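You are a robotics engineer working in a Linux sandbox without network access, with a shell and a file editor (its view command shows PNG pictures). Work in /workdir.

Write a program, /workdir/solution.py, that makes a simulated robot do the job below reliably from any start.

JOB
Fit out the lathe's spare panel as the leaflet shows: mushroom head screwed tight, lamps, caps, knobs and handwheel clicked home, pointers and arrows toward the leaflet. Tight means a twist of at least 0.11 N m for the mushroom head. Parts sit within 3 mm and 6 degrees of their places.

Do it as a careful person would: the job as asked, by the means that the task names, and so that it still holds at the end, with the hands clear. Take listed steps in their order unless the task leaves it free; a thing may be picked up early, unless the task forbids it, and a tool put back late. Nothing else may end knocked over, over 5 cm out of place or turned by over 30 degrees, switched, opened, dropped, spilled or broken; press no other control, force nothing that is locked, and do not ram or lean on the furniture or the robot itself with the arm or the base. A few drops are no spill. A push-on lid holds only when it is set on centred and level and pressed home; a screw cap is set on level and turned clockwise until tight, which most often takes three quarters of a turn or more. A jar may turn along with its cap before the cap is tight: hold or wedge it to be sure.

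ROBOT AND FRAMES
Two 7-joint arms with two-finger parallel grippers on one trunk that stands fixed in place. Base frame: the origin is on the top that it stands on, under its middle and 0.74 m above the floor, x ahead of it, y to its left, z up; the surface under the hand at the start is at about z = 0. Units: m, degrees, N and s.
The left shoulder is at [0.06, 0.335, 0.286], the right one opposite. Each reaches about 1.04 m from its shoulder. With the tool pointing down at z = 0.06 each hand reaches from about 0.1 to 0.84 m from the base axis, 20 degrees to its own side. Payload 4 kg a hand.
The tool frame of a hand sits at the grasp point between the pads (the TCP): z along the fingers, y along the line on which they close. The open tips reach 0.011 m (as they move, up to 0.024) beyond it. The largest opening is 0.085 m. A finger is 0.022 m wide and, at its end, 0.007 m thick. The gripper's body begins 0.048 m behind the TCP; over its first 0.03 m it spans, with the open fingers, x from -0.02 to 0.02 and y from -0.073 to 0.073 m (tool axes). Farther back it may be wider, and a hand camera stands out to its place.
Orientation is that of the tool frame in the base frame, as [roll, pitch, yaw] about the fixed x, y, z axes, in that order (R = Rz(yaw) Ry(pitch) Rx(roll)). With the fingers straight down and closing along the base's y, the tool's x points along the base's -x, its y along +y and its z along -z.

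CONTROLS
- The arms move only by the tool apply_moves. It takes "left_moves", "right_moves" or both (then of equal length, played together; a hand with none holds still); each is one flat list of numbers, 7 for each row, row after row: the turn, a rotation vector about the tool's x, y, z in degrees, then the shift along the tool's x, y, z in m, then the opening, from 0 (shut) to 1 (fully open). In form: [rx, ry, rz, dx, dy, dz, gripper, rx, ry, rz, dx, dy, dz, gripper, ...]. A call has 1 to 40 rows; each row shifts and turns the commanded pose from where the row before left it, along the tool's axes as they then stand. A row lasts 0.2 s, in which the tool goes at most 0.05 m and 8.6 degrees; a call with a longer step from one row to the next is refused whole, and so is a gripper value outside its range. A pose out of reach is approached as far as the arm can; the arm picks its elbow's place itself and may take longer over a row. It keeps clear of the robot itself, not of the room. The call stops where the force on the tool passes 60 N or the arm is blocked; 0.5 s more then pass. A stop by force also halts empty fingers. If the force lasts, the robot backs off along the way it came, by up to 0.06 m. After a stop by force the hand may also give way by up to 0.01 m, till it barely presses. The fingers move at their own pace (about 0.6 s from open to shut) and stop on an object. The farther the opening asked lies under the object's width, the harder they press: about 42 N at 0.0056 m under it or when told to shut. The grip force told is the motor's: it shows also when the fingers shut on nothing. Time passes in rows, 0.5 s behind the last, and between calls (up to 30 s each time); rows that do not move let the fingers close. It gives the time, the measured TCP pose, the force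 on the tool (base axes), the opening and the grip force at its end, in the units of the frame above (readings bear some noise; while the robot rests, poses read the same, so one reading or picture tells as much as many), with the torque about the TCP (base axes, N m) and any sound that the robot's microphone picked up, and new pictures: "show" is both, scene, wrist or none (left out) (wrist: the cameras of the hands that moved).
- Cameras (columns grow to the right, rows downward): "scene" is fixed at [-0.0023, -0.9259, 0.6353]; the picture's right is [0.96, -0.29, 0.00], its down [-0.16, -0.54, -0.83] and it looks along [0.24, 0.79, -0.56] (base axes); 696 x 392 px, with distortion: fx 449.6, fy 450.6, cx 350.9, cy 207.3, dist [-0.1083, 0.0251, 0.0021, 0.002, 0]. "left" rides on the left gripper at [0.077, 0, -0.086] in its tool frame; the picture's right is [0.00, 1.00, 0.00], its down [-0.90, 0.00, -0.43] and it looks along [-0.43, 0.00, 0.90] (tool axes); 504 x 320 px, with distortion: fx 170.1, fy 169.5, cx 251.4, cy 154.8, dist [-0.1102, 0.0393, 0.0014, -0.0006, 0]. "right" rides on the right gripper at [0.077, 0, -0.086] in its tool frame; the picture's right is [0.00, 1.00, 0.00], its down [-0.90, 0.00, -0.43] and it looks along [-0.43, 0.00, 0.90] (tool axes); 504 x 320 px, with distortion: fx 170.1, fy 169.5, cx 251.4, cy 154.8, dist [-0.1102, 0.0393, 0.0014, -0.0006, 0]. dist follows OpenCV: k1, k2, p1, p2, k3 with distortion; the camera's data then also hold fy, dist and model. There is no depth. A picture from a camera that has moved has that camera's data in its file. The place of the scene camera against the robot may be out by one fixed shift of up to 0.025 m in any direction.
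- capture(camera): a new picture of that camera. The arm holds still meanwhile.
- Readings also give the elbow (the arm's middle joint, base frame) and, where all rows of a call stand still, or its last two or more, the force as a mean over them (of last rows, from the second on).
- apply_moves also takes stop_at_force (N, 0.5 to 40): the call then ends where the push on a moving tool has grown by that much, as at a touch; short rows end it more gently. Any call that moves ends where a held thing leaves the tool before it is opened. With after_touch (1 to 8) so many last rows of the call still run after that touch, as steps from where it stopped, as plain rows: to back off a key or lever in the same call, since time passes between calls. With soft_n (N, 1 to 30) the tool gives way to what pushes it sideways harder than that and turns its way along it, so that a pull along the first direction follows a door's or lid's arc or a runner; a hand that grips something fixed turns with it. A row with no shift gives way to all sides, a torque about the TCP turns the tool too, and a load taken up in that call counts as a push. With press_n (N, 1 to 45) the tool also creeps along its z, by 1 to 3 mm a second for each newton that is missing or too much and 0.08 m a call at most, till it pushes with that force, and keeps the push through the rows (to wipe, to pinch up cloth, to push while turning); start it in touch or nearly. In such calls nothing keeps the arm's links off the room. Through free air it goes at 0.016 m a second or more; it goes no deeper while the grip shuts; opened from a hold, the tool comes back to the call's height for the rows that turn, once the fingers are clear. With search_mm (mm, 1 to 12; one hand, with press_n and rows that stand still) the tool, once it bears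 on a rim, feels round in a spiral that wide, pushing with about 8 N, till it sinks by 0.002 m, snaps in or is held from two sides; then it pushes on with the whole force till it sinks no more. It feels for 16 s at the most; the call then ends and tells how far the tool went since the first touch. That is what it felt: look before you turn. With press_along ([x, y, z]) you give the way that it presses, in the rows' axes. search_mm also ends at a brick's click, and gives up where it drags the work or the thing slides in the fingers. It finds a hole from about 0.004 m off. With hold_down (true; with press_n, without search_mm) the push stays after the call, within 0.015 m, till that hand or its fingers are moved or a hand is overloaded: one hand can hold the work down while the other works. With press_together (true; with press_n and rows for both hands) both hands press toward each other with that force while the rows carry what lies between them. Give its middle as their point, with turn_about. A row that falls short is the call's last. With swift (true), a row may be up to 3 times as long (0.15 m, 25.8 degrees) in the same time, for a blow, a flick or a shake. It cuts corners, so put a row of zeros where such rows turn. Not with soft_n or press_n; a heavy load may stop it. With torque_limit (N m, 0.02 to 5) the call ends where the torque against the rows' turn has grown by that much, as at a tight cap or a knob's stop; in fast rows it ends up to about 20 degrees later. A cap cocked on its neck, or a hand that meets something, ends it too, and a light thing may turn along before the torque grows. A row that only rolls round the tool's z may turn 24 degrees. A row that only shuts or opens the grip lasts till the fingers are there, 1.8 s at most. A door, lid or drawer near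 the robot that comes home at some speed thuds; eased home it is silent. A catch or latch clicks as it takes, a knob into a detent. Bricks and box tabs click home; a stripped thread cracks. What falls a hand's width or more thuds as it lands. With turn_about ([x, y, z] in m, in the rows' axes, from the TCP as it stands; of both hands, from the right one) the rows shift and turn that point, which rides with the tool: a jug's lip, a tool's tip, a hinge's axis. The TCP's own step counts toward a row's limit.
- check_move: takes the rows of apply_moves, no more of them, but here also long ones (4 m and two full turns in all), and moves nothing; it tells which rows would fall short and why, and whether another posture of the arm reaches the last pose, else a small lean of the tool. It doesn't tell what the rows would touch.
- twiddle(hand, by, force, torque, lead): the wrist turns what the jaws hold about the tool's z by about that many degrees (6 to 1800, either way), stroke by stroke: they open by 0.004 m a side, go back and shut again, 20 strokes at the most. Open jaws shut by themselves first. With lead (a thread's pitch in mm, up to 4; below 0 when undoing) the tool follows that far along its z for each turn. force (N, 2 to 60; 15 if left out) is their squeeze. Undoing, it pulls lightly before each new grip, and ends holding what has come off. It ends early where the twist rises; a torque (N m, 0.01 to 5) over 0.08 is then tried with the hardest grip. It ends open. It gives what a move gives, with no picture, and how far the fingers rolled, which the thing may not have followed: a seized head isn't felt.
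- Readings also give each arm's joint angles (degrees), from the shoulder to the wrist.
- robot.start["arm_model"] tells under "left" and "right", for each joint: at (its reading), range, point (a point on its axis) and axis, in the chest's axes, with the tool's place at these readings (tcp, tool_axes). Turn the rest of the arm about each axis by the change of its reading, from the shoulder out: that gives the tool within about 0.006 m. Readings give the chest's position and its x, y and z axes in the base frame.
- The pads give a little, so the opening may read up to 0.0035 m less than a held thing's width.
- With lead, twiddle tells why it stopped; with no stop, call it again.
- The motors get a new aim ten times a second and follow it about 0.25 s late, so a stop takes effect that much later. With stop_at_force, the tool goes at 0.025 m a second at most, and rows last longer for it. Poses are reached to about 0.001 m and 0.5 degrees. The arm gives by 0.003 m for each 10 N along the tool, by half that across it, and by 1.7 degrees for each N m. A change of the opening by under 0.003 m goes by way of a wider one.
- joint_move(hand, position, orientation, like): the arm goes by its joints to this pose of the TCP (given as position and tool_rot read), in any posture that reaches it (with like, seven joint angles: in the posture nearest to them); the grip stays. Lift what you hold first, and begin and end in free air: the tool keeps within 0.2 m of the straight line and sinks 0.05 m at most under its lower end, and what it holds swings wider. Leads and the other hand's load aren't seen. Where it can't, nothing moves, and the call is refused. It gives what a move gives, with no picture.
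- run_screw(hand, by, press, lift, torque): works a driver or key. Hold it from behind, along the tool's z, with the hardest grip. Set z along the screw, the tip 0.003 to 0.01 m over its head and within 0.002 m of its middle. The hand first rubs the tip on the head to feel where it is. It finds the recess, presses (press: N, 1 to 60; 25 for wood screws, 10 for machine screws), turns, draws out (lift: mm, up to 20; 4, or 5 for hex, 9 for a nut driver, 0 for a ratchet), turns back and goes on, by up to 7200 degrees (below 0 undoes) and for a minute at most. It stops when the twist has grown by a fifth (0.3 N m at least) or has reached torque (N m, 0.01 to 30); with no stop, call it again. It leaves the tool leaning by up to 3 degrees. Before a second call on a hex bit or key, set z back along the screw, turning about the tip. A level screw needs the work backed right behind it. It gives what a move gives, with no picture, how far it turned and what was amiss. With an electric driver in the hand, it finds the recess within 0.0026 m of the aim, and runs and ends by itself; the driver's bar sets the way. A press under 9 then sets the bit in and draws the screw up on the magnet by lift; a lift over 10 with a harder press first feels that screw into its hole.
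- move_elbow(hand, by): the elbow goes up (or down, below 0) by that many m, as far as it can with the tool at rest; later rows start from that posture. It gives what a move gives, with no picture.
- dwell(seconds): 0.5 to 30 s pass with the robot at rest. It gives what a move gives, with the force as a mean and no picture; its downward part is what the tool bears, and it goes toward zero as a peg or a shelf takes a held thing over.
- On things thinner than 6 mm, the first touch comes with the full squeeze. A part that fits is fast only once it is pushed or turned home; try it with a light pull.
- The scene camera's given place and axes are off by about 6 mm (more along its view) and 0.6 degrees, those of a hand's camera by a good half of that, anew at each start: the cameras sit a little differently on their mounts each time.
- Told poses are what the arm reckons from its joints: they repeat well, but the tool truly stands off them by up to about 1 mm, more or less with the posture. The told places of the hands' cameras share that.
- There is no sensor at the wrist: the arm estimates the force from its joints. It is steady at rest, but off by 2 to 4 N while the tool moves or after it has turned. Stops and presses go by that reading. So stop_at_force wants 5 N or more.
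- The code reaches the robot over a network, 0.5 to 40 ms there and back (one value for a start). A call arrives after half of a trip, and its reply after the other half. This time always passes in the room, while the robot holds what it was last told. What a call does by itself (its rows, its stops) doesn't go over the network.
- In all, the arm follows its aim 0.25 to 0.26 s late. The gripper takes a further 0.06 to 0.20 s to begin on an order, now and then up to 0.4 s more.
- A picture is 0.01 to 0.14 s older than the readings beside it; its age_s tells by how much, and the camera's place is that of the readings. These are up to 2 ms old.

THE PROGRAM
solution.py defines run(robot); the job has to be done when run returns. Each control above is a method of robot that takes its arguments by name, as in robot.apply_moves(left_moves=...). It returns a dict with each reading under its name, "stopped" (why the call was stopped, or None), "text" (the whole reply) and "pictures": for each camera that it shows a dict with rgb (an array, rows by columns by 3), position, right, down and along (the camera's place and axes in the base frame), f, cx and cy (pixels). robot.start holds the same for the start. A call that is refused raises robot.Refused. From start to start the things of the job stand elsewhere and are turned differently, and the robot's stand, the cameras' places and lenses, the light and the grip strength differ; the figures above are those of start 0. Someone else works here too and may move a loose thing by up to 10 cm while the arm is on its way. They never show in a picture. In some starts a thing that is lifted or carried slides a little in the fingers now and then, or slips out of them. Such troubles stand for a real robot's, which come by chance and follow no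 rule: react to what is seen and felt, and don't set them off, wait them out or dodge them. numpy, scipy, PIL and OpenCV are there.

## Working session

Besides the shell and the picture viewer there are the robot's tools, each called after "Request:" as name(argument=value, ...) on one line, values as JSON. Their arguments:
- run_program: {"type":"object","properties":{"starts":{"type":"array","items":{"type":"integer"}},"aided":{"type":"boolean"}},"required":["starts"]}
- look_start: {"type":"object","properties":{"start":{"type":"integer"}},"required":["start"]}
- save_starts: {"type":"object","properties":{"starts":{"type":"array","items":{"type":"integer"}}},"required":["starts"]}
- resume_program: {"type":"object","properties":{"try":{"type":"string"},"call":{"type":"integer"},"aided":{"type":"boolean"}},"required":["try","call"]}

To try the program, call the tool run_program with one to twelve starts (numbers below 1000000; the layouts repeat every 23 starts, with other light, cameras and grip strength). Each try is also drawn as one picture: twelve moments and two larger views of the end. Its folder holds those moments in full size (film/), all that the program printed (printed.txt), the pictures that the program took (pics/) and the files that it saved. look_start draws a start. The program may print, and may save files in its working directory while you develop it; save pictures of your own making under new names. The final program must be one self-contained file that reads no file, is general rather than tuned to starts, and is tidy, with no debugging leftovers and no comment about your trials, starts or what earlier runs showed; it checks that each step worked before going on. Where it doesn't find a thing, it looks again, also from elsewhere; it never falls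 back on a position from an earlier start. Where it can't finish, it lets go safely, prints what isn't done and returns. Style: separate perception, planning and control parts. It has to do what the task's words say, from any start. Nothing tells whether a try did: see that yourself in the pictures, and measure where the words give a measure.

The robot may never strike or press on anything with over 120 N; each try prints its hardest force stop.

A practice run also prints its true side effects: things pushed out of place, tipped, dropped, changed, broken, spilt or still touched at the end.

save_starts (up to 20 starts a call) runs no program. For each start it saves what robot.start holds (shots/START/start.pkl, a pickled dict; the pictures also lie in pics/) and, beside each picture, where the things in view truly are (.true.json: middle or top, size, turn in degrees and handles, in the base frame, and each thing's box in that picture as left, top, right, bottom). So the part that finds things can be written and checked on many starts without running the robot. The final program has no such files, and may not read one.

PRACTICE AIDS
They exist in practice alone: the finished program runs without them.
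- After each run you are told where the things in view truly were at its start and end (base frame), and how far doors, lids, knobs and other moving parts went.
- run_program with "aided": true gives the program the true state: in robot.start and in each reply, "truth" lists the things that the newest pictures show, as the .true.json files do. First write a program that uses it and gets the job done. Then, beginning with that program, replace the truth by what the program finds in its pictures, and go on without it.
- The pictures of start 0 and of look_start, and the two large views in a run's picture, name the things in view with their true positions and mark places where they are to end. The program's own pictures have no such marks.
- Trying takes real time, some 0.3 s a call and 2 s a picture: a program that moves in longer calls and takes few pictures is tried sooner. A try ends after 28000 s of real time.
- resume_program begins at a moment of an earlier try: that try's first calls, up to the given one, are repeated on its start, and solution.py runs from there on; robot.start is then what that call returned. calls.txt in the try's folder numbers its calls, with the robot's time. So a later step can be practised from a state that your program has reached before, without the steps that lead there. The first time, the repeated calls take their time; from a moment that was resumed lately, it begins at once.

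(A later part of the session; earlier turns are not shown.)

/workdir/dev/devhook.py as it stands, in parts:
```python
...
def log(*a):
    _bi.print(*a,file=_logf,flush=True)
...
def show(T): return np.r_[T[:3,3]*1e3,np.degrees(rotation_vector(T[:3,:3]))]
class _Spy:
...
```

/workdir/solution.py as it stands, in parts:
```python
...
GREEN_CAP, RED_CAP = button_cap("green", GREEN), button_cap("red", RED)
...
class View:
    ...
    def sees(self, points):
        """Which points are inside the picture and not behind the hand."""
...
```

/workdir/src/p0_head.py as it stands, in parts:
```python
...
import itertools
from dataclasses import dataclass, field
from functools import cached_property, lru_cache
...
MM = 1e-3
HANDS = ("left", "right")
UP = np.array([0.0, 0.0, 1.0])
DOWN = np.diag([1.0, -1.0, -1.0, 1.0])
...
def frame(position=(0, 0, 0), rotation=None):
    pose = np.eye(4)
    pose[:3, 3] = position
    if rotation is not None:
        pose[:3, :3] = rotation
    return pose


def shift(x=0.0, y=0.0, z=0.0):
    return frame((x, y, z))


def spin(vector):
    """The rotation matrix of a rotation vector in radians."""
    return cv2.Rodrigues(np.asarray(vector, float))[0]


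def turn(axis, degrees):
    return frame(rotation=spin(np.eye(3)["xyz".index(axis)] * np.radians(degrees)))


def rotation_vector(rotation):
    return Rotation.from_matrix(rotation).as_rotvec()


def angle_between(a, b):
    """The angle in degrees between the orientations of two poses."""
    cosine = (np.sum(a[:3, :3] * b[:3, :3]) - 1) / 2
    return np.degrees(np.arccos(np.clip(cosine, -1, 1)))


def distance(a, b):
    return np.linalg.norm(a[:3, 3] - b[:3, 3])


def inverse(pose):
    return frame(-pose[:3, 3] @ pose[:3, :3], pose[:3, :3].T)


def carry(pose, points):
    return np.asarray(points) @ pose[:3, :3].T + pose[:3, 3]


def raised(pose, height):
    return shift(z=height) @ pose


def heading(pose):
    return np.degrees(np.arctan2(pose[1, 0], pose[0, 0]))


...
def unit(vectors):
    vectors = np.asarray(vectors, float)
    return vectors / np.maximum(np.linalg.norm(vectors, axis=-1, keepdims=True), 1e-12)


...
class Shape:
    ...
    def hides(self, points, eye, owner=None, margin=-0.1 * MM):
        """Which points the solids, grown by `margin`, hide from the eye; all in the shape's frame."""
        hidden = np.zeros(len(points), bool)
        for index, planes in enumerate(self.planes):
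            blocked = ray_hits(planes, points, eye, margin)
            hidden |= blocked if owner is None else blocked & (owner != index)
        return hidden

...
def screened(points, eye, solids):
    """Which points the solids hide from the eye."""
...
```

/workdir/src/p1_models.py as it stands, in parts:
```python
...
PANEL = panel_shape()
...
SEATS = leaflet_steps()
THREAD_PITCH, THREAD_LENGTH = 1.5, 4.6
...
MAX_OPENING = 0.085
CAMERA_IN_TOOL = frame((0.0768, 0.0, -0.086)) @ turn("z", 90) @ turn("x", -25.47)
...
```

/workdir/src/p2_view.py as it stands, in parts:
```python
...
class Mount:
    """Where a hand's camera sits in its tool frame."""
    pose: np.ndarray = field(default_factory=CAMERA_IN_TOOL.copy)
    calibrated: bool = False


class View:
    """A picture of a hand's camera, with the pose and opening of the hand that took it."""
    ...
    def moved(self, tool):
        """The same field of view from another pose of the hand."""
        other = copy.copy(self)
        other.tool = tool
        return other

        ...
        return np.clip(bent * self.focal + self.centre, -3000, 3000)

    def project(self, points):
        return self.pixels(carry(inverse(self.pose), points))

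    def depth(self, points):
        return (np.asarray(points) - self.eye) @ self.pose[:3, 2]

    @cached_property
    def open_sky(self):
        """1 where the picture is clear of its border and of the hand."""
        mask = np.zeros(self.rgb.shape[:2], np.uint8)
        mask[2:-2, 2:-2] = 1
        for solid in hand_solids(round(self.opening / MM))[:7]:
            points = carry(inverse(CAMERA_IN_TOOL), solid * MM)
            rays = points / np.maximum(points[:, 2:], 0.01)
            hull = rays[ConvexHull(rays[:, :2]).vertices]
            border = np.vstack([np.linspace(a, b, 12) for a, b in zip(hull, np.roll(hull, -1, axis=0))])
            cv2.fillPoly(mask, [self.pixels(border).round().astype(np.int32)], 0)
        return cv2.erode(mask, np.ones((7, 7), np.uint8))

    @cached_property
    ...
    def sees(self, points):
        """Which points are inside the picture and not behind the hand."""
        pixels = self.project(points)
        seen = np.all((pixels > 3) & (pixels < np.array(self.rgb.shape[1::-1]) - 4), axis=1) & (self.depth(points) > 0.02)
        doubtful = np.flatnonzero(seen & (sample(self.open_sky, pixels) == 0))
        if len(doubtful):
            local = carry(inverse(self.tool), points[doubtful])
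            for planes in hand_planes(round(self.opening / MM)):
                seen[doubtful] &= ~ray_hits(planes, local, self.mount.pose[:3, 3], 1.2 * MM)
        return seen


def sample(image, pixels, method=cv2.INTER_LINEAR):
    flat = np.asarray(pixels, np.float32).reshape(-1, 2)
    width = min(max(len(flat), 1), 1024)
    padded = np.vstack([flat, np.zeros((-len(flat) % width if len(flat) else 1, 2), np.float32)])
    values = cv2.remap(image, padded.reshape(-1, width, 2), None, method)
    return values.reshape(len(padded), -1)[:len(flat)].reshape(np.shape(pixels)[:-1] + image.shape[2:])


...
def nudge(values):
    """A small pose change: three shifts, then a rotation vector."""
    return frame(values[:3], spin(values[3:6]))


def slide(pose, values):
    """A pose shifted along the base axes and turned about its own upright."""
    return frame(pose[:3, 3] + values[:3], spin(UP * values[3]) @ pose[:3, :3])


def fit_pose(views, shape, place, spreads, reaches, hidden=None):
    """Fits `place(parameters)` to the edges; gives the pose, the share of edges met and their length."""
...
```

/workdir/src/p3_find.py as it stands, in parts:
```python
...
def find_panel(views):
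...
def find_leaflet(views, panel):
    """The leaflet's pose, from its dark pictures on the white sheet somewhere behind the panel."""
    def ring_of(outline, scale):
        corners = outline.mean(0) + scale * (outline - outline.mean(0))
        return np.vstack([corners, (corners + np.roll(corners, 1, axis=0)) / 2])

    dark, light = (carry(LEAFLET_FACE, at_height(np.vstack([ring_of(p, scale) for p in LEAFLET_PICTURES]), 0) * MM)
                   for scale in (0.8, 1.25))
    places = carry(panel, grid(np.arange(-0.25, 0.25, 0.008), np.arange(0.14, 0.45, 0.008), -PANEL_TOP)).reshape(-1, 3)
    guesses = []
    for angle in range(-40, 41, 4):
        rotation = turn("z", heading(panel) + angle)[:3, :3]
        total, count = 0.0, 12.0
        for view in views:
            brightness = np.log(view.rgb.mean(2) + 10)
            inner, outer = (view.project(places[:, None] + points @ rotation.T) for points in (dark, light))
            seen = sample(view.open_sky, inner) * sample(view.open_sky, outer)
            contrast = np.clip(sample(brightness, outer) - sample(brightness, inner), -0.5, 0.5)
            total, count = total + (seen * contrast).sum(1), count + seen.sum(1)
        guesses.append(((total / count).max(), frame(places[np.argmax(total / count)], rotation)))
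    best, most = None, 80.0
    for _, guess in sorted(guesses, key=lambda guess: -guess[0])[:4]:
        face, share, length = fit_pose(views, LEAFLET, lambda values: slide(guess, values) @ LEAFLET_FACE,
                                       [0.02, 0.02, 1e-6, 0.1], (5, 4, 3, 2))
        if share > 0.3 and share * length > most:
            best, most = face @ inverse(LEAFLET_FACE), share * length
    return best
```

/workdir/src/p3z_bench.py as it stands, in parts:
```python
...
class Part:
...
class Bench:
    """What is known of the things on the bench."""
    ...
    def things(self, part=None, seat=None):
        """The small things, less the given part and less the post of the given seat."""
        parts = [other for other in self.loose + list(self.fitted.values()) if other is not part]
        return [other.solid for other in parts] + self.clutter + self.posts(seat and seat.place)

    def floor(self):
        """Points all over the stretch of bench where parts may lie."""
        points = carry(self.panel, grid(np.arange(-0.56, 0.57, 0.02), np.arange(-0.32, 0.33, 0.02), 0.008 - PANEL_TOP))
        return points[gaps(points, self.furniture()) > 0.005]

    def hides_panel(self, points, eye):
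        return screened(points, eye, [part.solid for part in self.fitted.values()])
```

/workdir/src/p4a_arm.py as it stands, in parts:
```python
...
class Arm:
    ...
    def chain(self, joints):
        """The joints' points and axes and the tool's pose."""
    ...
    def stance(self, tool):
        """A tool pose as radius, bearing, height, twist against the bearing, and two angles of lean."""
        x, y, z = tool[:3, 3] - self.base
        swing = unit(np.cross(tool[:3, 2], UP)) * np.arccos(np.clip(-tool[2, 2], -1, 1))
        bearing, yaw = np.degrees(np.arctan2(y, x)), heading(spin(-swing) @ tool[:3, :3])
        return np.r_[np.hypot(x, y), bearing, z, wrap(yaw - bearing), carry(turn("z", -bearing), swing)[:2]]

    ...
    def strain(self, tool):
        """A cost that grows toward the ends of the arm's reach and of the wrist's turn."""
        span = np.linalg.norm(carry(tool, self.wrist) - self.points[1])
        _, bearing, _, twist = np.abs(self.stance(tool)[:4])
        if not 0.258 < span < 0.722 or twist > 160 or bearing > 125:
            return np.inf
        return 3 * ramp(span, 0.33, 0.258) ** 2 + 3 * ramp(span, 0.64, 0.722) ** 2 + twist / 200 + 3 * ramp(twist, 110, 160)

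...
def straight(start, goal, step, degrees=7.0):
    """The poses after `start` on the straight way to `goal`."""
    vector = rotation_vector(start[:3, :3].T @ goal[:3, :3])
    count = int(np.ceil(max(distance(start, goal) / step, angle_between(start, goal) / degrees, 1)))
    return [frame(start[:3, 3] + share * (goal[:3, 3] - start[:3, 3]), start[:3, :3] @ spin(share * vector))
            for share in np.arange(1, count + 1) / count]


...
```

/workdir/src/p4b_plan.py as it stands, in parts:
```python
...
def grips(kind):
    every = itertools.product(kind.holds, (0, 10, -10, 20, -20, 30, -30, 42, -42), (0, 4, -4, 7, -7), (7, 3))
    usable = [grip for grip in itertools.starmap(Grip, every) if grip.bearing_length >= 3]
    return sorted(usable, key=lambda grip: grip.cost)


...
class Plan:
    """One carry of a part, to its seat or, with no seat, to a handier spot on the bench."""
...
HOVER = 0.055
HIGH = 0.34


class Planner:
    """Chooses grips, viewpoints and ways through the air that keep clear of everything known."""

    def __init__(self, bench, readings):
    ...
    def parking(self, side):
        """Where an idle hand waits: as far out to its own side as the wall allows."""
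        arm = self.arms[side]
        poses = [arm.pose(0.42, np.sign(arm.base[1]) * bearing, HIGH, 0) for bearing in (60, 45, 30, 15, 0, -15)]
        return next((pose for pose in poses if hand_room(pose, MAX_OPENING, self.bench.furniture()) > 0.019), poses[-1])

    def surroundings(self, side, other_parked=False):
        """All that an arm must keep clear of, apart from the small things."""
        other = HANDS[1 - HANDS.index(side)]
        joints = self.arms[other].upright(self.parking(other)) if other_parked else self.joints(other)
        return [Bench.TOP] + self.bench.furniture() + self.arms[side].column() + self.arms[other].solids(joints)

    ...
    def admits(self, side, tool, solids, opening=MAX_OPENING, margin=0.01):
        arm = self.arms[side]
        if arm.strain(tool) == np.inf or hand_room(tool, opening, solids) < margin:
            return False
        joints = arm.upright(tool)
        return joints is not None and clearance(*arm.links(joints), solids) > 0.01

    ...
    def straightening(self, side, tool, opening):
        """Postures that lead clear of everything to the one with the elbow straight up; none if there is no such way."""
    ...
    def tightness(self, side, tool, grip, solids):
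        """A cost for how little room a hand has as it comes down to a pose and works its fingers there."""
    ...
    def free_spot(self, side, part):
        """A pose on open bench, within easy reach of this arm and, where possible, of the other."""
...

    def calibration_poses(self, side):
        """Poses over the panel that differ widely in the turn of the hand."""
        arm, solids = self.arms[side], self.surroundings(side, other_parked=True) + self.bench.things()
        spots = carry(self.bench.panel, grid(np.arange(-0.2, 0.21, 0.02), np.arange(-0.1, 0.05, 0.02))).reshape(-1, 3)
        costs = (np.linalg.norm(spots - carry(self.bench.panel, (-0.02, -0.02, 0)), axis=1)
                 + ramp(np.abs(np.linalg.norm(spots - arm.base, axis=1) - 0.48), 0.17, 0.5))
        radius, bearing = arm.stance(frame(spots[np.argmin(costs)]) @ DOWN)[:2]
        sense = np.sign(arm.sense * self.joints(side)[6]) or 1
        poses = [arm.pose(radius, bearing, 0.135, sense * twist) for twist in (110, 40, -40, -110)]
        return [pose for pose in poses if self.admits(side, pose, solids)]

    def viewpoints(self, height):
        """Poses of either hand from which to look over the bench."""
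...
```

```bash
cd /workdir && cat > src/p5_control.py <<'EOF'


# ======================================================================================
# Control
# ======================================================================================

class Setback(Exception):
    """A step did not work out; the job looks again and has another go."""


class Hand:
    """One arm of the robot: its readings, its camera and its basic moves."""

    def __init__(self, robot, side, readings):
        self.robot, self.side, self.readings = robot, side, readings
        self.mount = Mount()
        self.aim = self.tool       # the commanded pose, on which the rows build
        self.fingers = self.opening
        self.heard = ""

    def read(self, name):
        return np.asarray(self.readings[f"{self.side}_{name}"], float)

    @property
    def tool(self):
        return frame(self.read("position"), Rotation.from_euler("xyz", self.read("tool_rot"), degrees=True).as_matrix())

    @property
    def opening(self):
        return float(np.clip(self.read("opening"), 0.0, MAX_OPENING))

    @property
    def holding(self):
        return self.fingers == 0 and self.opening > 3 * MM

    def call(self, control, **arguments):
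        try:
            reply = getattr(self.robot, control)(**arguments)
        except self.robot.Refused as refusal:
            raise Setback(f"{control} was refused: {refusal}") from refusal
        self.readings.update(reply)
        self.heard += str(reply.get("heard") or "")
        return reply

    def rows(self, poses):
        """The rows that lead from the commanded pose through the poses."""
        numbers = []
        for before, after in zip([self.aim] + poses, poses):
            step = inverse(before) @ after
            numbers += [*np.degrees(rotation_vector(step[:3, :3])), *step[:3, 3], self.fingers / MAX_OPENING]
        return {f"{self.side}_moves": [float(number) for number in numbers]}

    def reaches(self, poses):
        thinned = poses[::-(len(poses) // 40 + 1)][::-1]
        return "fall short" not in self.call("check_move", **self.rows(thinned))["text"]

    def play(self, poses, **options):
        """Goes through the poses, a row for each; gives the reason if it was stopped."""
        for first in range(0, len(poses), 40):
            stretch = poses[first:first + 40]
            stopped = self.call("apply_moves", **self.rows(stretch), **options)["stopped"]
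            self.aim = self.tool if stopped or "press_n" in options else stretch[-1]
            if stopped:
                return stopped
        return None

    def glide(self, poses):
        """Goes through free air and comes to rest, where the measured pose shows the commanded one."""
        stopped = self.play(poses + poses[-1:] * 3)
        if stopped:
            raise Setback(stopped)
        error = inverse(self.aim) @ self.tool
        share = 1.0 if distance(self.aim, self.tool) > MM or angle_between(self.aim, self.tool) > 0.5 else 0.3
        self.aim = self.aim @ nudge(share * np.r_[error[:3, 3], rotation_vector(error[:3, :3])])

    def move(self, goal):
        self.glide(straight(self.aim, goal, 0.012))

    def lift(self, height):
        self.move(raised(self.aim, height))

    def feel_toward(self, goal, step):
        """Goes slowly toward the goal; gives the reason if a touch or a loss ended the move."""
        return self.play(straight(self.aim, goal, step) + [goal] * 2, stop_at_force=7)

    def press(self, force, **options):
        downward = [float(-number) for number in self.aim[2, :3]]
        self.play([self.aim] * 8, press_n=force, press_along=downward, **options)

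    def bearing(self):
        """The upward force on the resting tool."""
        self.play([self.aim] * 4)
        return self.read("mean force")[2]

    def set_fingers(self, opening):
        self.fingers = float(np.clip(opening, 0.0, MAX_OPENING))
        self.play([self.aim] * 3)

    def take_posture(self, joints, tool):
        angles = Rotation.from_matrix(tool[:3, :3]).as_euler("xyz", degrees=True)
        self.call("joint_move", hand=self.side, position=tool[:3, 3].tolist(), orientation=angles.tolist(),
                  like=np.degrees(joints).tolist())
        self.aim = self.tool

    def screw(self, degrees, torque):
        """Turns what is between the jaws clockwise; gives how far, and whether the torque was reached."""
        reply = self.call("twiddle", hand=self.side, by=degrees, force=20, torque=torque, lead=THREAD_PITCH)
        self.aim, self.fingers = self.tool, self.opening
        return float(reply.get("fingers rolled", 0.0)), "torque asked for" in (reply["stopped"] or "")

    def look(self):
        picture = self.call("capture", camera=self.side)["pictures"][self.side]
        return View(picture, self.tool, self.opening, self.mount)


class Rig:
    """Both hands, led along the planner's routes; one works while the other waits aside."""

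    def __init__(self, robot, readings, planner):
        self.hands = {side: Hand(robot, side, readings) for side in HANDS}
        self.planner = planner
        self.busy = None

    def go(self, hand, goal, load=None):
        if distance(hand.aim, goal) < 0.3 * MM and angle_between(hand.aim, goal) < 0.3:
            return
        routes = self.planner.routes(hand.side, hand.aim, goal, max(hand.opening, hand.fingers), load)
        route = next(filter(hand.reaches, itertools.islice(routes, 6)), None)
        if route is None:
            raise Setback(f"no clear way for the {hand.side} hand")
        hand.glide(route)
        if distance(hand.tool, goal) > 0.01 or angle_between(hand.tool, goal) > 4:
            raise Setback(f"the {hand.side} hand fell short")

    def straighten(self, hand, tolerated=45.0):
        """Brings the elbow back up if it has wandered to one side."""
        arm = self.planner.arms[hand.side]
        if abs(hand.read("joint angles")[2]) <= tolerated:
            return
        radius, bearing, height, twist = arm.stance(hand.aim)[:4]
        for level in (max(height, 0.2), HIGH + 0.05):
            goal = arm.pose(np.clip(radius, 0.3, 0.55), bearing, level, np.clip(twist, -130, 130))
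            with suppress(Setback):
                if level > hand.aim[2, 3] + 0.005:
                    self.go(hand, raised(hand.aim, level - hand.aim[2, 3]))
                postures = self.planner.straightening(hand.side, goal, hand.opening)
                for joints in postures:
                    hand.take_posture(joints, arm.chain(joints)[2])
                if postures:
                    return

    def reach(self, hand, goal):
        """Brings an empty hand to a pose, by way of a fresh posture if need be."""
        self.straighten(hand)
        try:
            self.go(hand, goal)
        except Setback:
            self.straighten(hand, tolerated=-1)
            self.go(hand, goal)

    def park(self, hand):
        goal = self.planner.parking(hand.side)
        if distance(hand.aim, goal) > 0.02 or angle_between(hand.aim, goal) > 10:
            self.reach(hand, goal)
            self.straighten(hand, tolerated=30)

    def use(self, side):
        """Gives one hand the bench to itself."""
        hand, other = self.hands[side], self.hands[opposite(side)]
        try:
            self.park(other)
        except Setback:
            self.park(hand)
            self.park(other)
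        self.busy = side
        return hand
EOF
python3 - <<'EOF'
p='/workdir/src/p0_head.py'; s=open(p).read()
s=s.replace('from dataclasses','from contextlib import suppress\nfrom dataclasses')
open(p,'w').write(s)
p='/workdir/src/p4b_plan.py'; s=open(p).read()
s=s.replace('other = HANDS[1 - HANDS.index(side)]','other = opposite(side)')
s=s.replace('''HIGH = 0.34
''','''HIGH = 0.34


def opposite(side):
    return HANDS[1 - HANDS.index(side)]
''')
open(p,'w').write(s)
p='/workdir/src/p2_view.py'; s=open(p).read()
s=s.replace('''    calibrated: bool = False
''','''    panel: np.ndarray = None    # the panel's pose as this hand reckons it, once the mount is measured
''')
s=s.replace('''        return seen

''','''        return seen

    def covers(self, points, screens, within):
        """Which points lie well inside the picture, near enough and not behind a screen."""
        covered = ((sample(self.well_inside, self.project(points)) > 0) & (self.depth(points) > 0.03)
                   & (np.linalg.norm(points - self.eye, axis=1) < within) & (unit(self.eye - points)[:, 2] > 0.6))
        covered[covered] = ~screened(points[covered], self.eye, screens)
        return covered

''',1)
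s=s.replace('''    @cached_property
    def slopes''','''    @cached_property
    def well_inside(self):
        return cv2.erode(self.open_sky, np.ones((31, 31), np.uint8))

    @cached_property
    def slopes''',1)
open(p,'w').write(s)
p='/workdir/src/p3z_bench.py'; s=open(p).read()
s+='''
    def lying_about(self, kind):
        """The loose parts of a kind, the surest first."""
        return sorted((part for part in self.loose if part.kind is kind), key=lambda part: -part.certainty)

    def update(self, view, found, screens):
        """Takes in the parts that a view shows, and forgets those that it shows to be gone."""
        unseen = list(self.loose)
        for new in found:
            old = next((part for part in unseen if part.kind is new.kind and distance(part.pose, new.pose) < 0.014), None)
            if old is None:
                self.loose.append(new)
                continue
            unseen.remove(old)
            old.certainty = max(old.certainty, new.certainty)
            if new.seen_from < max(old.seen_from, 0.19):
                old.pose, old.seen_from = new.pose, new.seen_from
        for part in unseen:
            if view.covers(part.centre[None], screens + self.things(part), part.seen_from)[0]:
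                self.loose.remove(part)
'''
open(p,'w').write(s)
EOF
cat > src/p3y_parts.py <<'EOF'


def fit_held(view, kind, held):
    """A part's pose in the tool frame, starting from `held`, and the share of its edges that were met."""
    pivot = shift(z=carry(held, UP * kind.height / 2)[2])

    def place(values):
        swung = pivot @ frame(rotation=spin([0, values[3], 0])) @ inverse(pivot)
        return view.tool @ shift(*values[:3]) @ swung @ held @ frame(rotation=spin(UP * values[4]))

    pose, share, _ = fit_pose([view], kind.shape, place, [1.5 * MM, 0.5 * MM, 0.1 * MM, 0.005, 0.05 if kind.directed else 1e-4],
                              (5, 3, 2, 1.5))
    return inverse(view.tool) @ pose, share


def fit_panel(view, panel, hidden):
    """The panel's pose in a view, starting from a pose that is nearly right."""
    pose, share, length = fit_pose([view], PANEL, lambda values: slide(panel, values), [MM, MM, 0.05 * MM, 0.0005],
                                   (3, 2, 1.5), hidden)
    return pose if share > 0.45 and share * length > 60 else panel
EOF
cat > src/p6_job.py <<'EOF'


# ======================================================================================
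# The job
# ======================================================================================

class Scout:
    """Moves the cameras about to find the panel, the leaflet and the parts."""

    HEIGHT, RANGE = 0.17, 0.35

    def __init__(self, bench, planner, rig):
        self.bench, self.planner, self.rig = bench, planner, rig
        self.views = {}

    def look(self, hand):
        view, screens = hand.look(), self.planner.screens()
        self.bench.update(view, find_parts(view, self.bench, screens), screens)
        return view

    def find_furniture(self, pictures):
        hands = self.rig.hands.values()
        self.views = {hand.side: View(pictures[hand.side], hand.tool, hand.opening, hand.mount) for hand in hands}
        views = list(self.views.values())
        for hand in hands:
            hand.lift(max(HIGH + 0.02 - hand.aim[2, 3], 0.0))
        lookouts = [(0.36, 0.26, 0), (0.52, 0.24, 0), (0.4, 0.24, -80), (0.36, 0.17, 50), (0.34, 0.28, -140)]
        for (x, y, yaw), hand in itertools.product(lookouts, sorted(hands, key=lambda hand: abs(hand.aim[1, 3]))):
            sign = 1 if hand.side == "left" else -1
            with suppress(Setback):
                self.rig.reach(hand, shift(x, sign * y, HIGH + 0.02) @ turn("z", sign * yaw) @ DOWN)
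                views.append(hand.look())
            if self.bench.panel is None:
                self.bench.panel = find_panel(views[-3:])
            if self.bench.panel is not None:
                self.bench.leaflet = find_leaflet(views, self.bench.panel)
            if self.bench.leaflet is not None:
                break
        if self.bench.panel is None:
            raise Setback("the panel is nowhere to be seen")

    def calibrate(self, hand):
        """Measures where the hand's camera sits, and with it where the panel is for this hand."""
        hand.fingers = MAX_OPENING
        views = []
        for pose in self.planner.calibration_poses(hand.side):
            with suppress(Setback):
                self.rig.reach(hand, pose)
                views.append(self.look(hand))
        panel, share = calibrate(views, self.bench.panel, self.bench.hides_panel) if len(views) > 1 else (None, 0.0)
        if share < 0.5:
            hand.mount.pose = CAMERA_IN_TOOL
            raise Setback(f"the {hand.side} camera does not make out the panel")
        hand.mount.panel = self.bench.panel = panel

    @cached_property
    def outlooks(self):
        """Points on the bench, and the viewpoints with the points that each of them covers."""
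        points, screens = self.bench.floor(), self.planner.screens()
        return points, [(side, pose, self.views[side].moved(pose).covers(points, screens, self.RANGE))
                        for side, pose in self.planner.viewpoints(self.HEIGHT)]

    def survey(self, enough, centre, spread):
        """Looks over the bench, from around `centre` outward, till there is enough or nothing is left to see."""
        points, outlooks = self.outlooks
        outlooks = list(outlooks)
        weights = 0.01 + np.exp(-0.5 * np.sum((carry(inverse(self.bench.panel), points)[:, :2] - centre) ** 2 / np.square(spread), 1))

        def worth(outlook):
            side, pose, covered = outlook
            effort = 1 + 0.5 * distance(self.rig.hands[side].aim, pose) + 0.4 * (side != self.rig.busy)
            return weights[covered].sum() / effort

        while outlooks and not enough():
            outlooks.sort(key=worth)
            side, pose, covered = outlooks.pop()
            with suppress(Setback):
                hand = self.rig.use(side)
                hand.fingers = MAX_OPENING
                self.rig.reach(hand, pose)
                self.look(hand)
                weights[covered] = 0
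            outlooks = [outlook for outlook in outlooks if np.count_nonzero(weights[outlook[2]]) > 2]

    def take_stock(self):
        def all_found():
            return all(len(self.bench.lying_about(seat.kind)) >= sum(other.kind is seat.kind for other in SEATS)
                       for seat in SEATS)

        self.survey(all_found, (0, 0), (0.3, 0.17))

    def find(self, kind, last_seen):
        """A loose part of the kind; if none is known, the search begins where one was last seen."""
        if not self.bench.lying_about(kind):
            centre = carry(inverse(self.bench.panel), last_seen)[:2]
            self.survey(lambda: self.bench.lying_about(kind), centre, (0.08, 0.08))
        return next(iter(self.bench.lying_about(kind)), None)


class Carry:
    """One hand's handling of one part, from the grasp to the release."""

    def __init__(self, bench, rig, plan):
        self.bench, self.rig, self.plan = bench, rig, plan
        self.hand, self.kind, self.seat = rig.hands[plan.side], plan.part.kind, plan.seat
        self.held = inverse(plan.grasp)
        self.panel = self.hand.mount.panel

    @property
    def pose(self):
        return self.hand.tool @ self.held

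    @property
    def proud(self):
        """How many millimetres the part stands above its place."""
        return (self.pose[2, 3] - self.seat.pose(self.panel)[2, 3]) / MM

    def check_hold(self):
        if abs(self.hand.opening - self.plan.grip.width) > 3.5 * MM:
            raise Setback(f"the {self.kind.name} is not in the fingers")

    def take(self):
        hand, plan = self.hand, self.plan
        goal = plan.part.pose @ plan.grasp
        hand.fingers = plan.grip.opening
        hand.move(raised(goal, 0.035))
        if hand.feel_toward(goal, 0.004) and distance(hand.tool, goal) > 2 * MM:
            raise Setback(f"the fingers met something beside the {self.kind.name}")
        hand.set_fingers(0)
        self.check_hold()
        self.held = inverse(hand.tool) @ plan.part.pose
        self.held[1, 3] = 0.0
        self.see()
        hand.lift(HOVER)

    def see(self):
        """Measures in one picture how the part sits in the fingers and where the panel is."""
        view = self.hand.look()
        self.check_hold()
        held, share = fit_held(view, self.kind, self.held)
        if share > 0.3:
            self.held = held
        self.panel = fit_panel(view, self.panel, lambda points, eye: self.bench.hides_panel(points, eye)
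                               | self.kind.shape.hides(carry(inverse(self.pose), points), carry(inverse(self.pose), eye), margin=MM))

    def tool_for(self, target):
        return target @ inverse(self.held)

    def over_seat(self, height):
        twist = heading(self.plan.target) - heading(self.panel) if not self.kind.directed else 0.0
        return self.tool_for(self.seat.pose(self.panel, height) @ turn("z", twist))

    def bring(self, goal):
        self.rig.go(self.hand, goal, carry(self.held, self.kind.shape.corners))
        self.check_hold()

    def line_up(self):
        for _ in range(4):
            self.hand.move(self.over_seat(self.seat.entry + 7))
            self.see()
            goal = self.over_seat(self.seat.entry + 7)
            if distance(self.hand.tool, goal) < 1.2 * MM and angle_between(self.hand.tool, goal) < 1.5:
                break
        self.hand.move(self.over_seat(self.seat.entry + 3))

    def lower(self, expected):
        """Lets the part down on its post till it stands no more than `expected` proud."""
        self.line_up()
        self.hand.feel_toward(self.over_seat(self.seat.home - 3), 0.002)
        self.check_hold()
        if self.proud > expected:
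            self.hand.press(12, search_mm=4)
            self.check_hold()
        return self.proud <= expected

    def lay(self):
        return self.lower(2.0)

    def click(self):
        self.hand.heard = ""
        if self.lower(3.0):
            for force in (14, 22):
                self.hand.press(force)
                if "snap" in self.hand.heard:
                    break
        return "snap" in self.hand.heard

    def screw(self):
        hand = self.hand
        if not self.lower(THREAD_LENGTH + 2.0):
            return False
        hand.press(6)
        if self.plan.grip.tilt or self.plan.grip.aside:
            raise NotImplementedError
        for _ in range(6):
            rolled, tight = hand.screw(540, 0.22)
            if tight and rolled < 20:
                return True
        raise Setback(f"the {self.kind.name} does not come tight")

    def install(self):
        self.bring(raised(self.over_seat(self.seat.home), HOVER))
        for _ in range(3):
            if getattr(self, self.seat.fixing)():
                return
            self.hand.lift(self.over_seat(self.seat.entry + 7)[2, 3] - self.hand.aim[2, 3])
        raise Setback(f"the {self.seat.label} does not go home")

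    def set_down(self, target):
        self.bring(raised(self.tool_for(target), HOVER))
        self.see()
        self.hand.move(raised(self.tool_for(target), 0.012))
        self.hand.feel_toward(raised(self.tool_for(target), -0.002), 0.0015)

    def let_go(self):
        self.hand.set_fingers(self.plan.grip.opening)
        self.hand.lift(HOVER)


class Job:
    """Fits the parts in the leaflet's order and keeps count of what is done."""

    ATTEMPTS = 8

    def __init__(self, robot):
        readings = dict(robot.start)
        self.pictures = robot.start["pictures"]
        self.bench = Bench()
        self.planner = Planner(self.bench, readings)
        self.rig = Rig(robot, readings, self.planner)
        self.scout = Scout(self.bench, self.planner, self.rig)
        self.shunned = []

    def approach(self, part, seat):
        """Brings a hand over the part, and gives a plan that a close look has borne out."""
        for _ in range(4):
            plan = self.planner.plan(part, seat, self.rig.busy, self.shunned)
            if plan is None:
                raise Setback(f"no hand can get at the {part.kind.name}")
            hand = self.rig.use(plan.side)
            if hand.mount.panel is None:
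                self.scout.calibrate(hand)
            hand.fingers = plan.grip.opening
            self.rig.reach(hand, raised(part.pose @ plan.grasp, HOVER))
            part.seen_from = np.inf
            self.scout.look(hand)
            if part.seen_from == np.inf:
                raise Setback(f"the {part.kind.name} is no longer there")
            goal = part.pose @ plan.grasp
            solids = self.planner.surroundings(plan.side) + self.bench.things(part)
            if angle_between(goal, hand.aim) < 10 and self.planner.tightness(plan.side, goal, plan.grip, solids) < np.inf:
                return plan
        raise Setback(f"there is no room round the {part.kind.name}")

    def fill(self, seat):
        last_seen = self.bench.panel[:3, 3]
        for _ in range(self.ATTEMPTS):
            part, handling = self.scout.find(seat.kind, last_seen), None
            if part is None:
                return
            last_seen = part.centre
            try:
                handling = Carry(self.bench, self.rig, self.approach(part, seat))
                self.bench.loose.remove(part)
                handling.take()
                if handling.seat:
                    handling.install()
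                    self.bench.fitted[seat] = Part(seat.kind, seat.pose(self.bench.panel))
                else:
                    handling.set_down(handling.plan.target)
                    last_seen = handling.pose[:3, 3]
                handling.let_go()
                self.scout.look(handling.hand)
                if handling.seat:
                    return
            except Setback as setback:
                print(f"{seat.label}: {setback}")
                if part in self.bench.loose:
                    self.bench.loose.remove(part)
                if handling:
                    last_seen = handling.pose[:3, 3]
                    if handling.hand.holding:
                        handling.set_down(self.planner.free_spot(handling.plan.side, part) @ turn("z", heading(handling.pose)))
                        last_seen = handling.pose[:3, 3]
                    handling.let_go()
                    self.scout.look(handling.hand)

    def do(self):
        self.scout.find_furniture(self.pictures)
        self.scout.take_stock()
        for seat in SEATS:
            if seat.covers is None or seat.covers in self.bench.fitted:
                self.fill(seat)
        for hand in self.rig.hands.values():
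            self.rig.park(hand)
        print("Not done:", [seat.label for seat in SEATS if seat not in self.bench.fitted])


def run(robot):
    Job(robot).do()
EOF
```

```text
(no output)
```

```bash
cd /workdir && python3 - <<'EOF'
p='/workdir/src/p6_job.py'; s=open(p).read()
a=s.index('    def screw(self):'); b=s.index('    def install')
s=s[:a]+'''    def screw(self):
        if not self.lower(THREAD_LENGTH + 2.0):
            return False
        self.hand.press(6)
        return True

'''+s[b:]
s=s.replace('''    def fill(self, seat):''','''    def tighten(self, seat):
        """Screws a part that stands on its thread down till the twist rises."""
        plan = self.planner.turning_plan(self.bench.fitted[seat], seat, self.rig.busy)
        hand = self.scout.ready(plan.side)
        hand.fingers = plan.grip.opening
        self.rig.reach(hand, raised(plan.target @ plan.grasp, HOVER))
        panel = fit_panel(hand.look(), hand.mount.panel, self.bench.hides_panel)
        turned_by = 0.0
        for _ in range(7):
            height = seat.home + max(THREAD_LENGTH - THREAD_PITCH * turned_by / 360, 0)
            hand.move(seat.pose(panel, height) @ plan.grasp)
            rolled, tight = hand.screw(360, 0.22)
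            turned_by += rolled
            if tight and rolled < 20:
                break
        hand.lift(HOVER)
        self.scout.look(hand)

    def fill(self, seat):''')
s=s.replace('''            hand = self.rig.use(plan.side)
            if hand.mount.panel is None:
                self.scout.calibrate(hand)
''','''            hand = self.scout.ready(plan.side)
''')
s=s.replace('''    @cached_property
    def outlooks''','''    def ready(self, side):
        """A hand with the bench to itself and its camera measured."""
        hand = self.rig.use(side)
        if hand.mount.panel is None:
            self.calibrate(hand)
        return hand

    @cached_property
    def outlooks''')
s=s.replace('''                if handling.seat:
                    return
''','''                if handling.seat:
                    if seat.fixing == "screw":
                        self.tighten(seat)
                    return
''')
open(p,'w').write(s)
p='/workdir/src/p4b_plan.py'; s=open(p).read()
s=s.replace('''    def calibration_poses''','''    def turning_plan(self, part, seat, busy_side):
        """An upright, centred grip on a seated part, with room to turn the hand either way; else None."""
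        grip = grips(part.kind)[0]
        for side in sorted(HANDS, key=lambda side: side != busy_side):
            arm, solids = self.arms[side], self.surroundings(side, other_parked=True) + self.bench.things(part, seat)
            for angle in sorted(range(0, 360, 20), key=lambda angle: arm.strain(part.pose @ grip.tool(angle)))[:6]:
                sweep = [part.pose @ grip.tool(angle + more) for more in range(-90, 91, 30)]
                if arm.strain(sweep[3]) < 2 and all(self.admits(side, tool, solids, grip.width + 0.02, MM) for tool in sweep):
                    return Plan(side, part, grip, grip.tool(angle), part.pose, seat)
        return None

    def calibration_poses''')
open(p,'w').write(s)
p='/workdir/dev/devhook.py'; s=open(p).read()
s+='''
def print(*a):
    log('PRINT',*a); _bi.print(*a)
def _wrap(owner,name,after):
    f=getattr(owner,name) if owner else globals()[name]
    def g(*a,**k):
        t=_tm.process_time(); r=f(*a,**k); log(f'   {name} ({_tm.process_time()-t:.1f}s)',*after(r,*a)); return r
    setattr(owner,name,g) if owner else globals().__setitem__(name,g)
_wrap(None,'fit_held',lambda r,v,k,h:(k.name,'d',(r[0][:3,3]-h[:3,3])*1e3,show(inverse(h)@r[0])[3:],round(r[1],2)))
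_wrap(None,'fit_panel',lambda r,v,p,h:(show(inverse(p)@r),))
_wrap(None,'calibrate',lambda r,v,*a:(show(r[0]),round(r[1],2),show(inverse(CAMERA_IN_TOOL)@v[0].mount.pose)))
_wrap(None,'find_panel',lambda r,*a:(None if r is None else show(r),))
_wrap(None,'find_leaflet',lambda r,*a:(None if r is None else show(r),))
_wrap(Planner,'plan',lambda r,s,part,seat,*a:('=====',seat.label,show(part.pose).round(),r and (r.side,r.grip.hold.width,r.grip.tilt,r.grip.aside,r.grip.play,'seat' if r.seat else 'STAGE')))
_NAMES={k.name:k for k in (s.kind for s in SEATS)}
_spy=[None]; _job=[None]
_init=Job.__init__
def _init2(self,robot): _init(self,robot); _job[0]=self
Job.__init__=_init2
_run=run
def run(robot):
    _spy[0]=_Spy(robot); t=_tm.time()
    try: _run(_spy[0])
    except Exception:
        import traceback; log(traceback.format_exc()); _bi.print(traceback.format_exc()[-300:])
    b=_job[0].bench
    _pk.dump(dict(panel=b.panel,leaflet=b.leaflet,mounts={s:(h.mount.pose,h.mount.panel) for s,h in _job[0].rig.hands.items()},start={k:v for k,v in robot.start.items() if k!='pictures'}),open('end.pkl','wb'))
    log('END',_spy[0].n,'calls',_nv[0],'views',round(_tm.time()-t),'s real')
'''
open(p,'w').write(s)
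EOF
cat > dev/aid.py <<'EOF'

def find_parts(view,bench,screens):
    out=[]
    for t in _spy[0].truth:
        c=np.array(t['centre'])
        if t['name']=='button cap':
            rgb=sample(view.rgb,view.project(c[None]))[0]; kind=GREEN_CAP if rgb[1]>rgb[0] else RED_CAP
            if abs(rgb[1]-rgb[0])<25: continue
        else: kind=_NAMES.get(t['name'])
        d=np.linalg.norm(c-view.eye)
        if kind is None or c[2]>.04 or d>.4 or not view.sees(c[None])[0] or screened(c[None],view.eye,screens)[0] or t['tilt']>10: continue
        pose=frame((c[0],c[1],0))@turn('z',t['yaw']*kind.directed)
        if d<.22:
            p,share,_=fit_pose([view],kind.shape,lambda x:slide(pose,x),[.002,.002,1e-6,.05 if kind.directed else 1e-5],(3,2,1.5))
            if d<.19: log('      fit',kind.name,show(inverse(pose)@p)[[0,1,5]],round(share,2))
            pose=p
        out.append(Part(kind,pose,1,d))
    return out
EOF
cat src/p*.py dev/devhook.py dev/aid.py > solution.py; python3 -c "import solution"; rm -f log.txt views.pkl
```

```text
(no output)
```

Request:
run_program(starts=[0,1], aided=true)

```text
start 0: the program ran to its end; ended at 641 s after 334 calls; force stops 0; side effects: none; picture: runs/011_start0/film.png
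truly, at the start (base frame, m): stop collar middle [0.469, 0.061, 0.005], turned -146.0 degrees; scale ring middle [0.368, -0.449, 0.005], turned 178.0 degrees; mushroom head middle [0.302, 0.032, 0.014], turned 161.0 degrees; pilot lamp middle [0.353, 0.169, 0.011], turned -171.0 degrees; button cap middle [0.416, 0.227, 0.015], turned -103.0 degrees; pilot lamp middle [0.204, -0.182, 0.011], turned -9.0 degrees; button cap middle [0.137, 0.123, 0.015], turned 76.0 degrees; mode knob middle [0.387, -0.547, 0.013], turned 79.0 degrees; feed knob middle [0.356, -0.371, 0.013], turned 116.0 degrees; jog key cap middle [0.138, -0.135, 0.008], turned -32.0 degrees; reset key cap middle [0.404, -0.168, 0.008], turned -173.0 degrees; handwheel middle [0.259, -0.462, 0.015], turned 5.0 degrees; leaflet middle [0.572, -0.225, 0.133], turned -81.0 degrees; notebook middle [0.62, 0.3, 0.007], turned -96.0 degrees
truly, at the end (base frame, m): stop collar middle [0.329, -0.092, 0.05], turned -146.0 degrees; scale ring middle [0.275, -0.305, 0.05], turned -151.0 degrees; mushroom head middle [0.329, -0.092, 0.073], turned 144.0 degrees; button cap middle [0.25, -0.088, 0.062], turned -153.0 degrees; pilot lamp middle [0.204, -0.182, 0.011], turned -9.0 degrees; mode knob middle [0.331, -0.168, 0.062], turned -89.0 degrees; feed knob middle [0.331, -0.236, 0.062], turned -90.0 degrees; jog key cap middle [0.25, -0.196, 0.056], turned -91.0 degrees; reset key cap middle [0.25, -0.242, 0.056], turned -90.0 degrees; handwheel middle [0.275, -0.305, 0.072], turned -90.0 degrees
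HOLD lamp: the pilot lamp is no longer there
HOLD lamp: the pilot lamp is no longer there
HOLD lamp: the pilot lamp is no longer there
HOLD lamp: the pilot lamp is no longer there
HOLD lamp: the pilot lamp is no longer there
HOLD lamp: the pilot lamp is no longer there
HOLD lamp: the pilot lamp is no longer there
HOLD lamp: the pilot lamp is no longer there
MODE knob: stopped in row 1 (right hand): the held thing left the tool; the commanded pose is now the measured one
Not done: ['HOLD lamp', 'HOLD cap']

start 1: the program ran to its end; ended at 687 s after 330 calls; force stops 0; side effects: none; picture: runs/011_start1/film.png
truly, at the start (base frame, m): stop collar middle [0.115, -0.016, 0.005], turned -100.0 degrees; scale ring middle [0.492, -0.305, 0.005], turned -175.0 degrees; mushroom head middle [0.347, 0.35, 0.014], turned 67.0 degrees; pilot lamp middle [0.111, 0.228, 0.011], turned -147.0 degrees; button cap middle [0.455, 0.268, 0.015], turned -64.0 degrees; pilot lamp middle [0.157, 0.327, 0.011], turned -146.0 degrees; button cap middle [0.317, 0.427, 0.015], turned -18.0 degrees; mode knob middle [0.112, -0.173, 0.013], turned -124.0 degrees; feed knob middle [0.383, -0.287, 0.013], turned -33.0 degrees; jog key cap middle [0.401, -0.174, 0.008], turned 120.0 degrees; reset key cap middle [0.232, -0.222, 0.008], turned -117.0 degrees; handwheel middle [0.212, -0.427, 0.015], turned -21.0 degrees; leaflet middle [0.544, 0.014, 0.133], turned -86.0 degrees; notebook middle [0.62, 0.5, 0.007], turned -96.0 degrees
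truly, at the end (base frame, m): stop collar middle [0.329, 0.108, 0.05], turned -109.0 degrees; scale ring middle [0.275, -0.105, 0.05], turned -125.0 degrees; mushroom head middle [0.329, 0.108, 0.073], turned 28.0 degrees; button cap middle [0.455, 0.268, 0.015], turned -64.0 degrees; pilot lamp middle [0.157, 0.327, 0.011], turned -146.0 degrees; button cap middle [0.317, 0.427, 0.015], turned -18.0 degrees; mode knob middle [0.331, 0.032, 0.062], turned -91.0 degrees; feed knob middle [0.331, -0.036, 0.062], turned -88.0 degrees; jog key cap middle [0.25, 0.004, 0.056], turned -91.0 degrees; reset key cap middle [0.25, -0.042, 0.056], turned -90.0 degrees; handwheel middle [0.212, -0.427, 0.015], turned -21.0 degrees
stop collar: the stop collar is no longer there
START lamp: no clear way for the right hand
START lamp: no clear way for the right hand
START lamp: no clear way for the right hand
START lamp: no clear way for the right hand
START lamp: no clear way for the right hand
START lamp: no clear way for the right hand
START lamp: no clear way for the right hand
START lamp: no clear way for the right hand
HOLD lamp: no clear way for the right hand
HOLD lamp: no clear way for the right hand
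HOLD lamp: no clear way for the right hand
HOLD lamp: no clear way for the right hand
HOLD lamp: no clear way for the right hand
HOLD lamp: no clear way for the right hand
HOLD lamp: no clear way for the right hand
HOLD lamp: no clear way for the right hand
handwheel: no clear way for the left hand
handwheel: no clear way for the left hand
handwheel: no clear way for the left hand
handwheel: no clear way for the left hand
handwheel: no clear way for the left hand
handwheel: no clear way for the left hand
handwheel: no clear way for the left hand
handwheel: no clear way for the left hand
Not done: ['START lamp', 'HOLD lamp', 'START cap', 'HOLD cap', 'handwheel']
```

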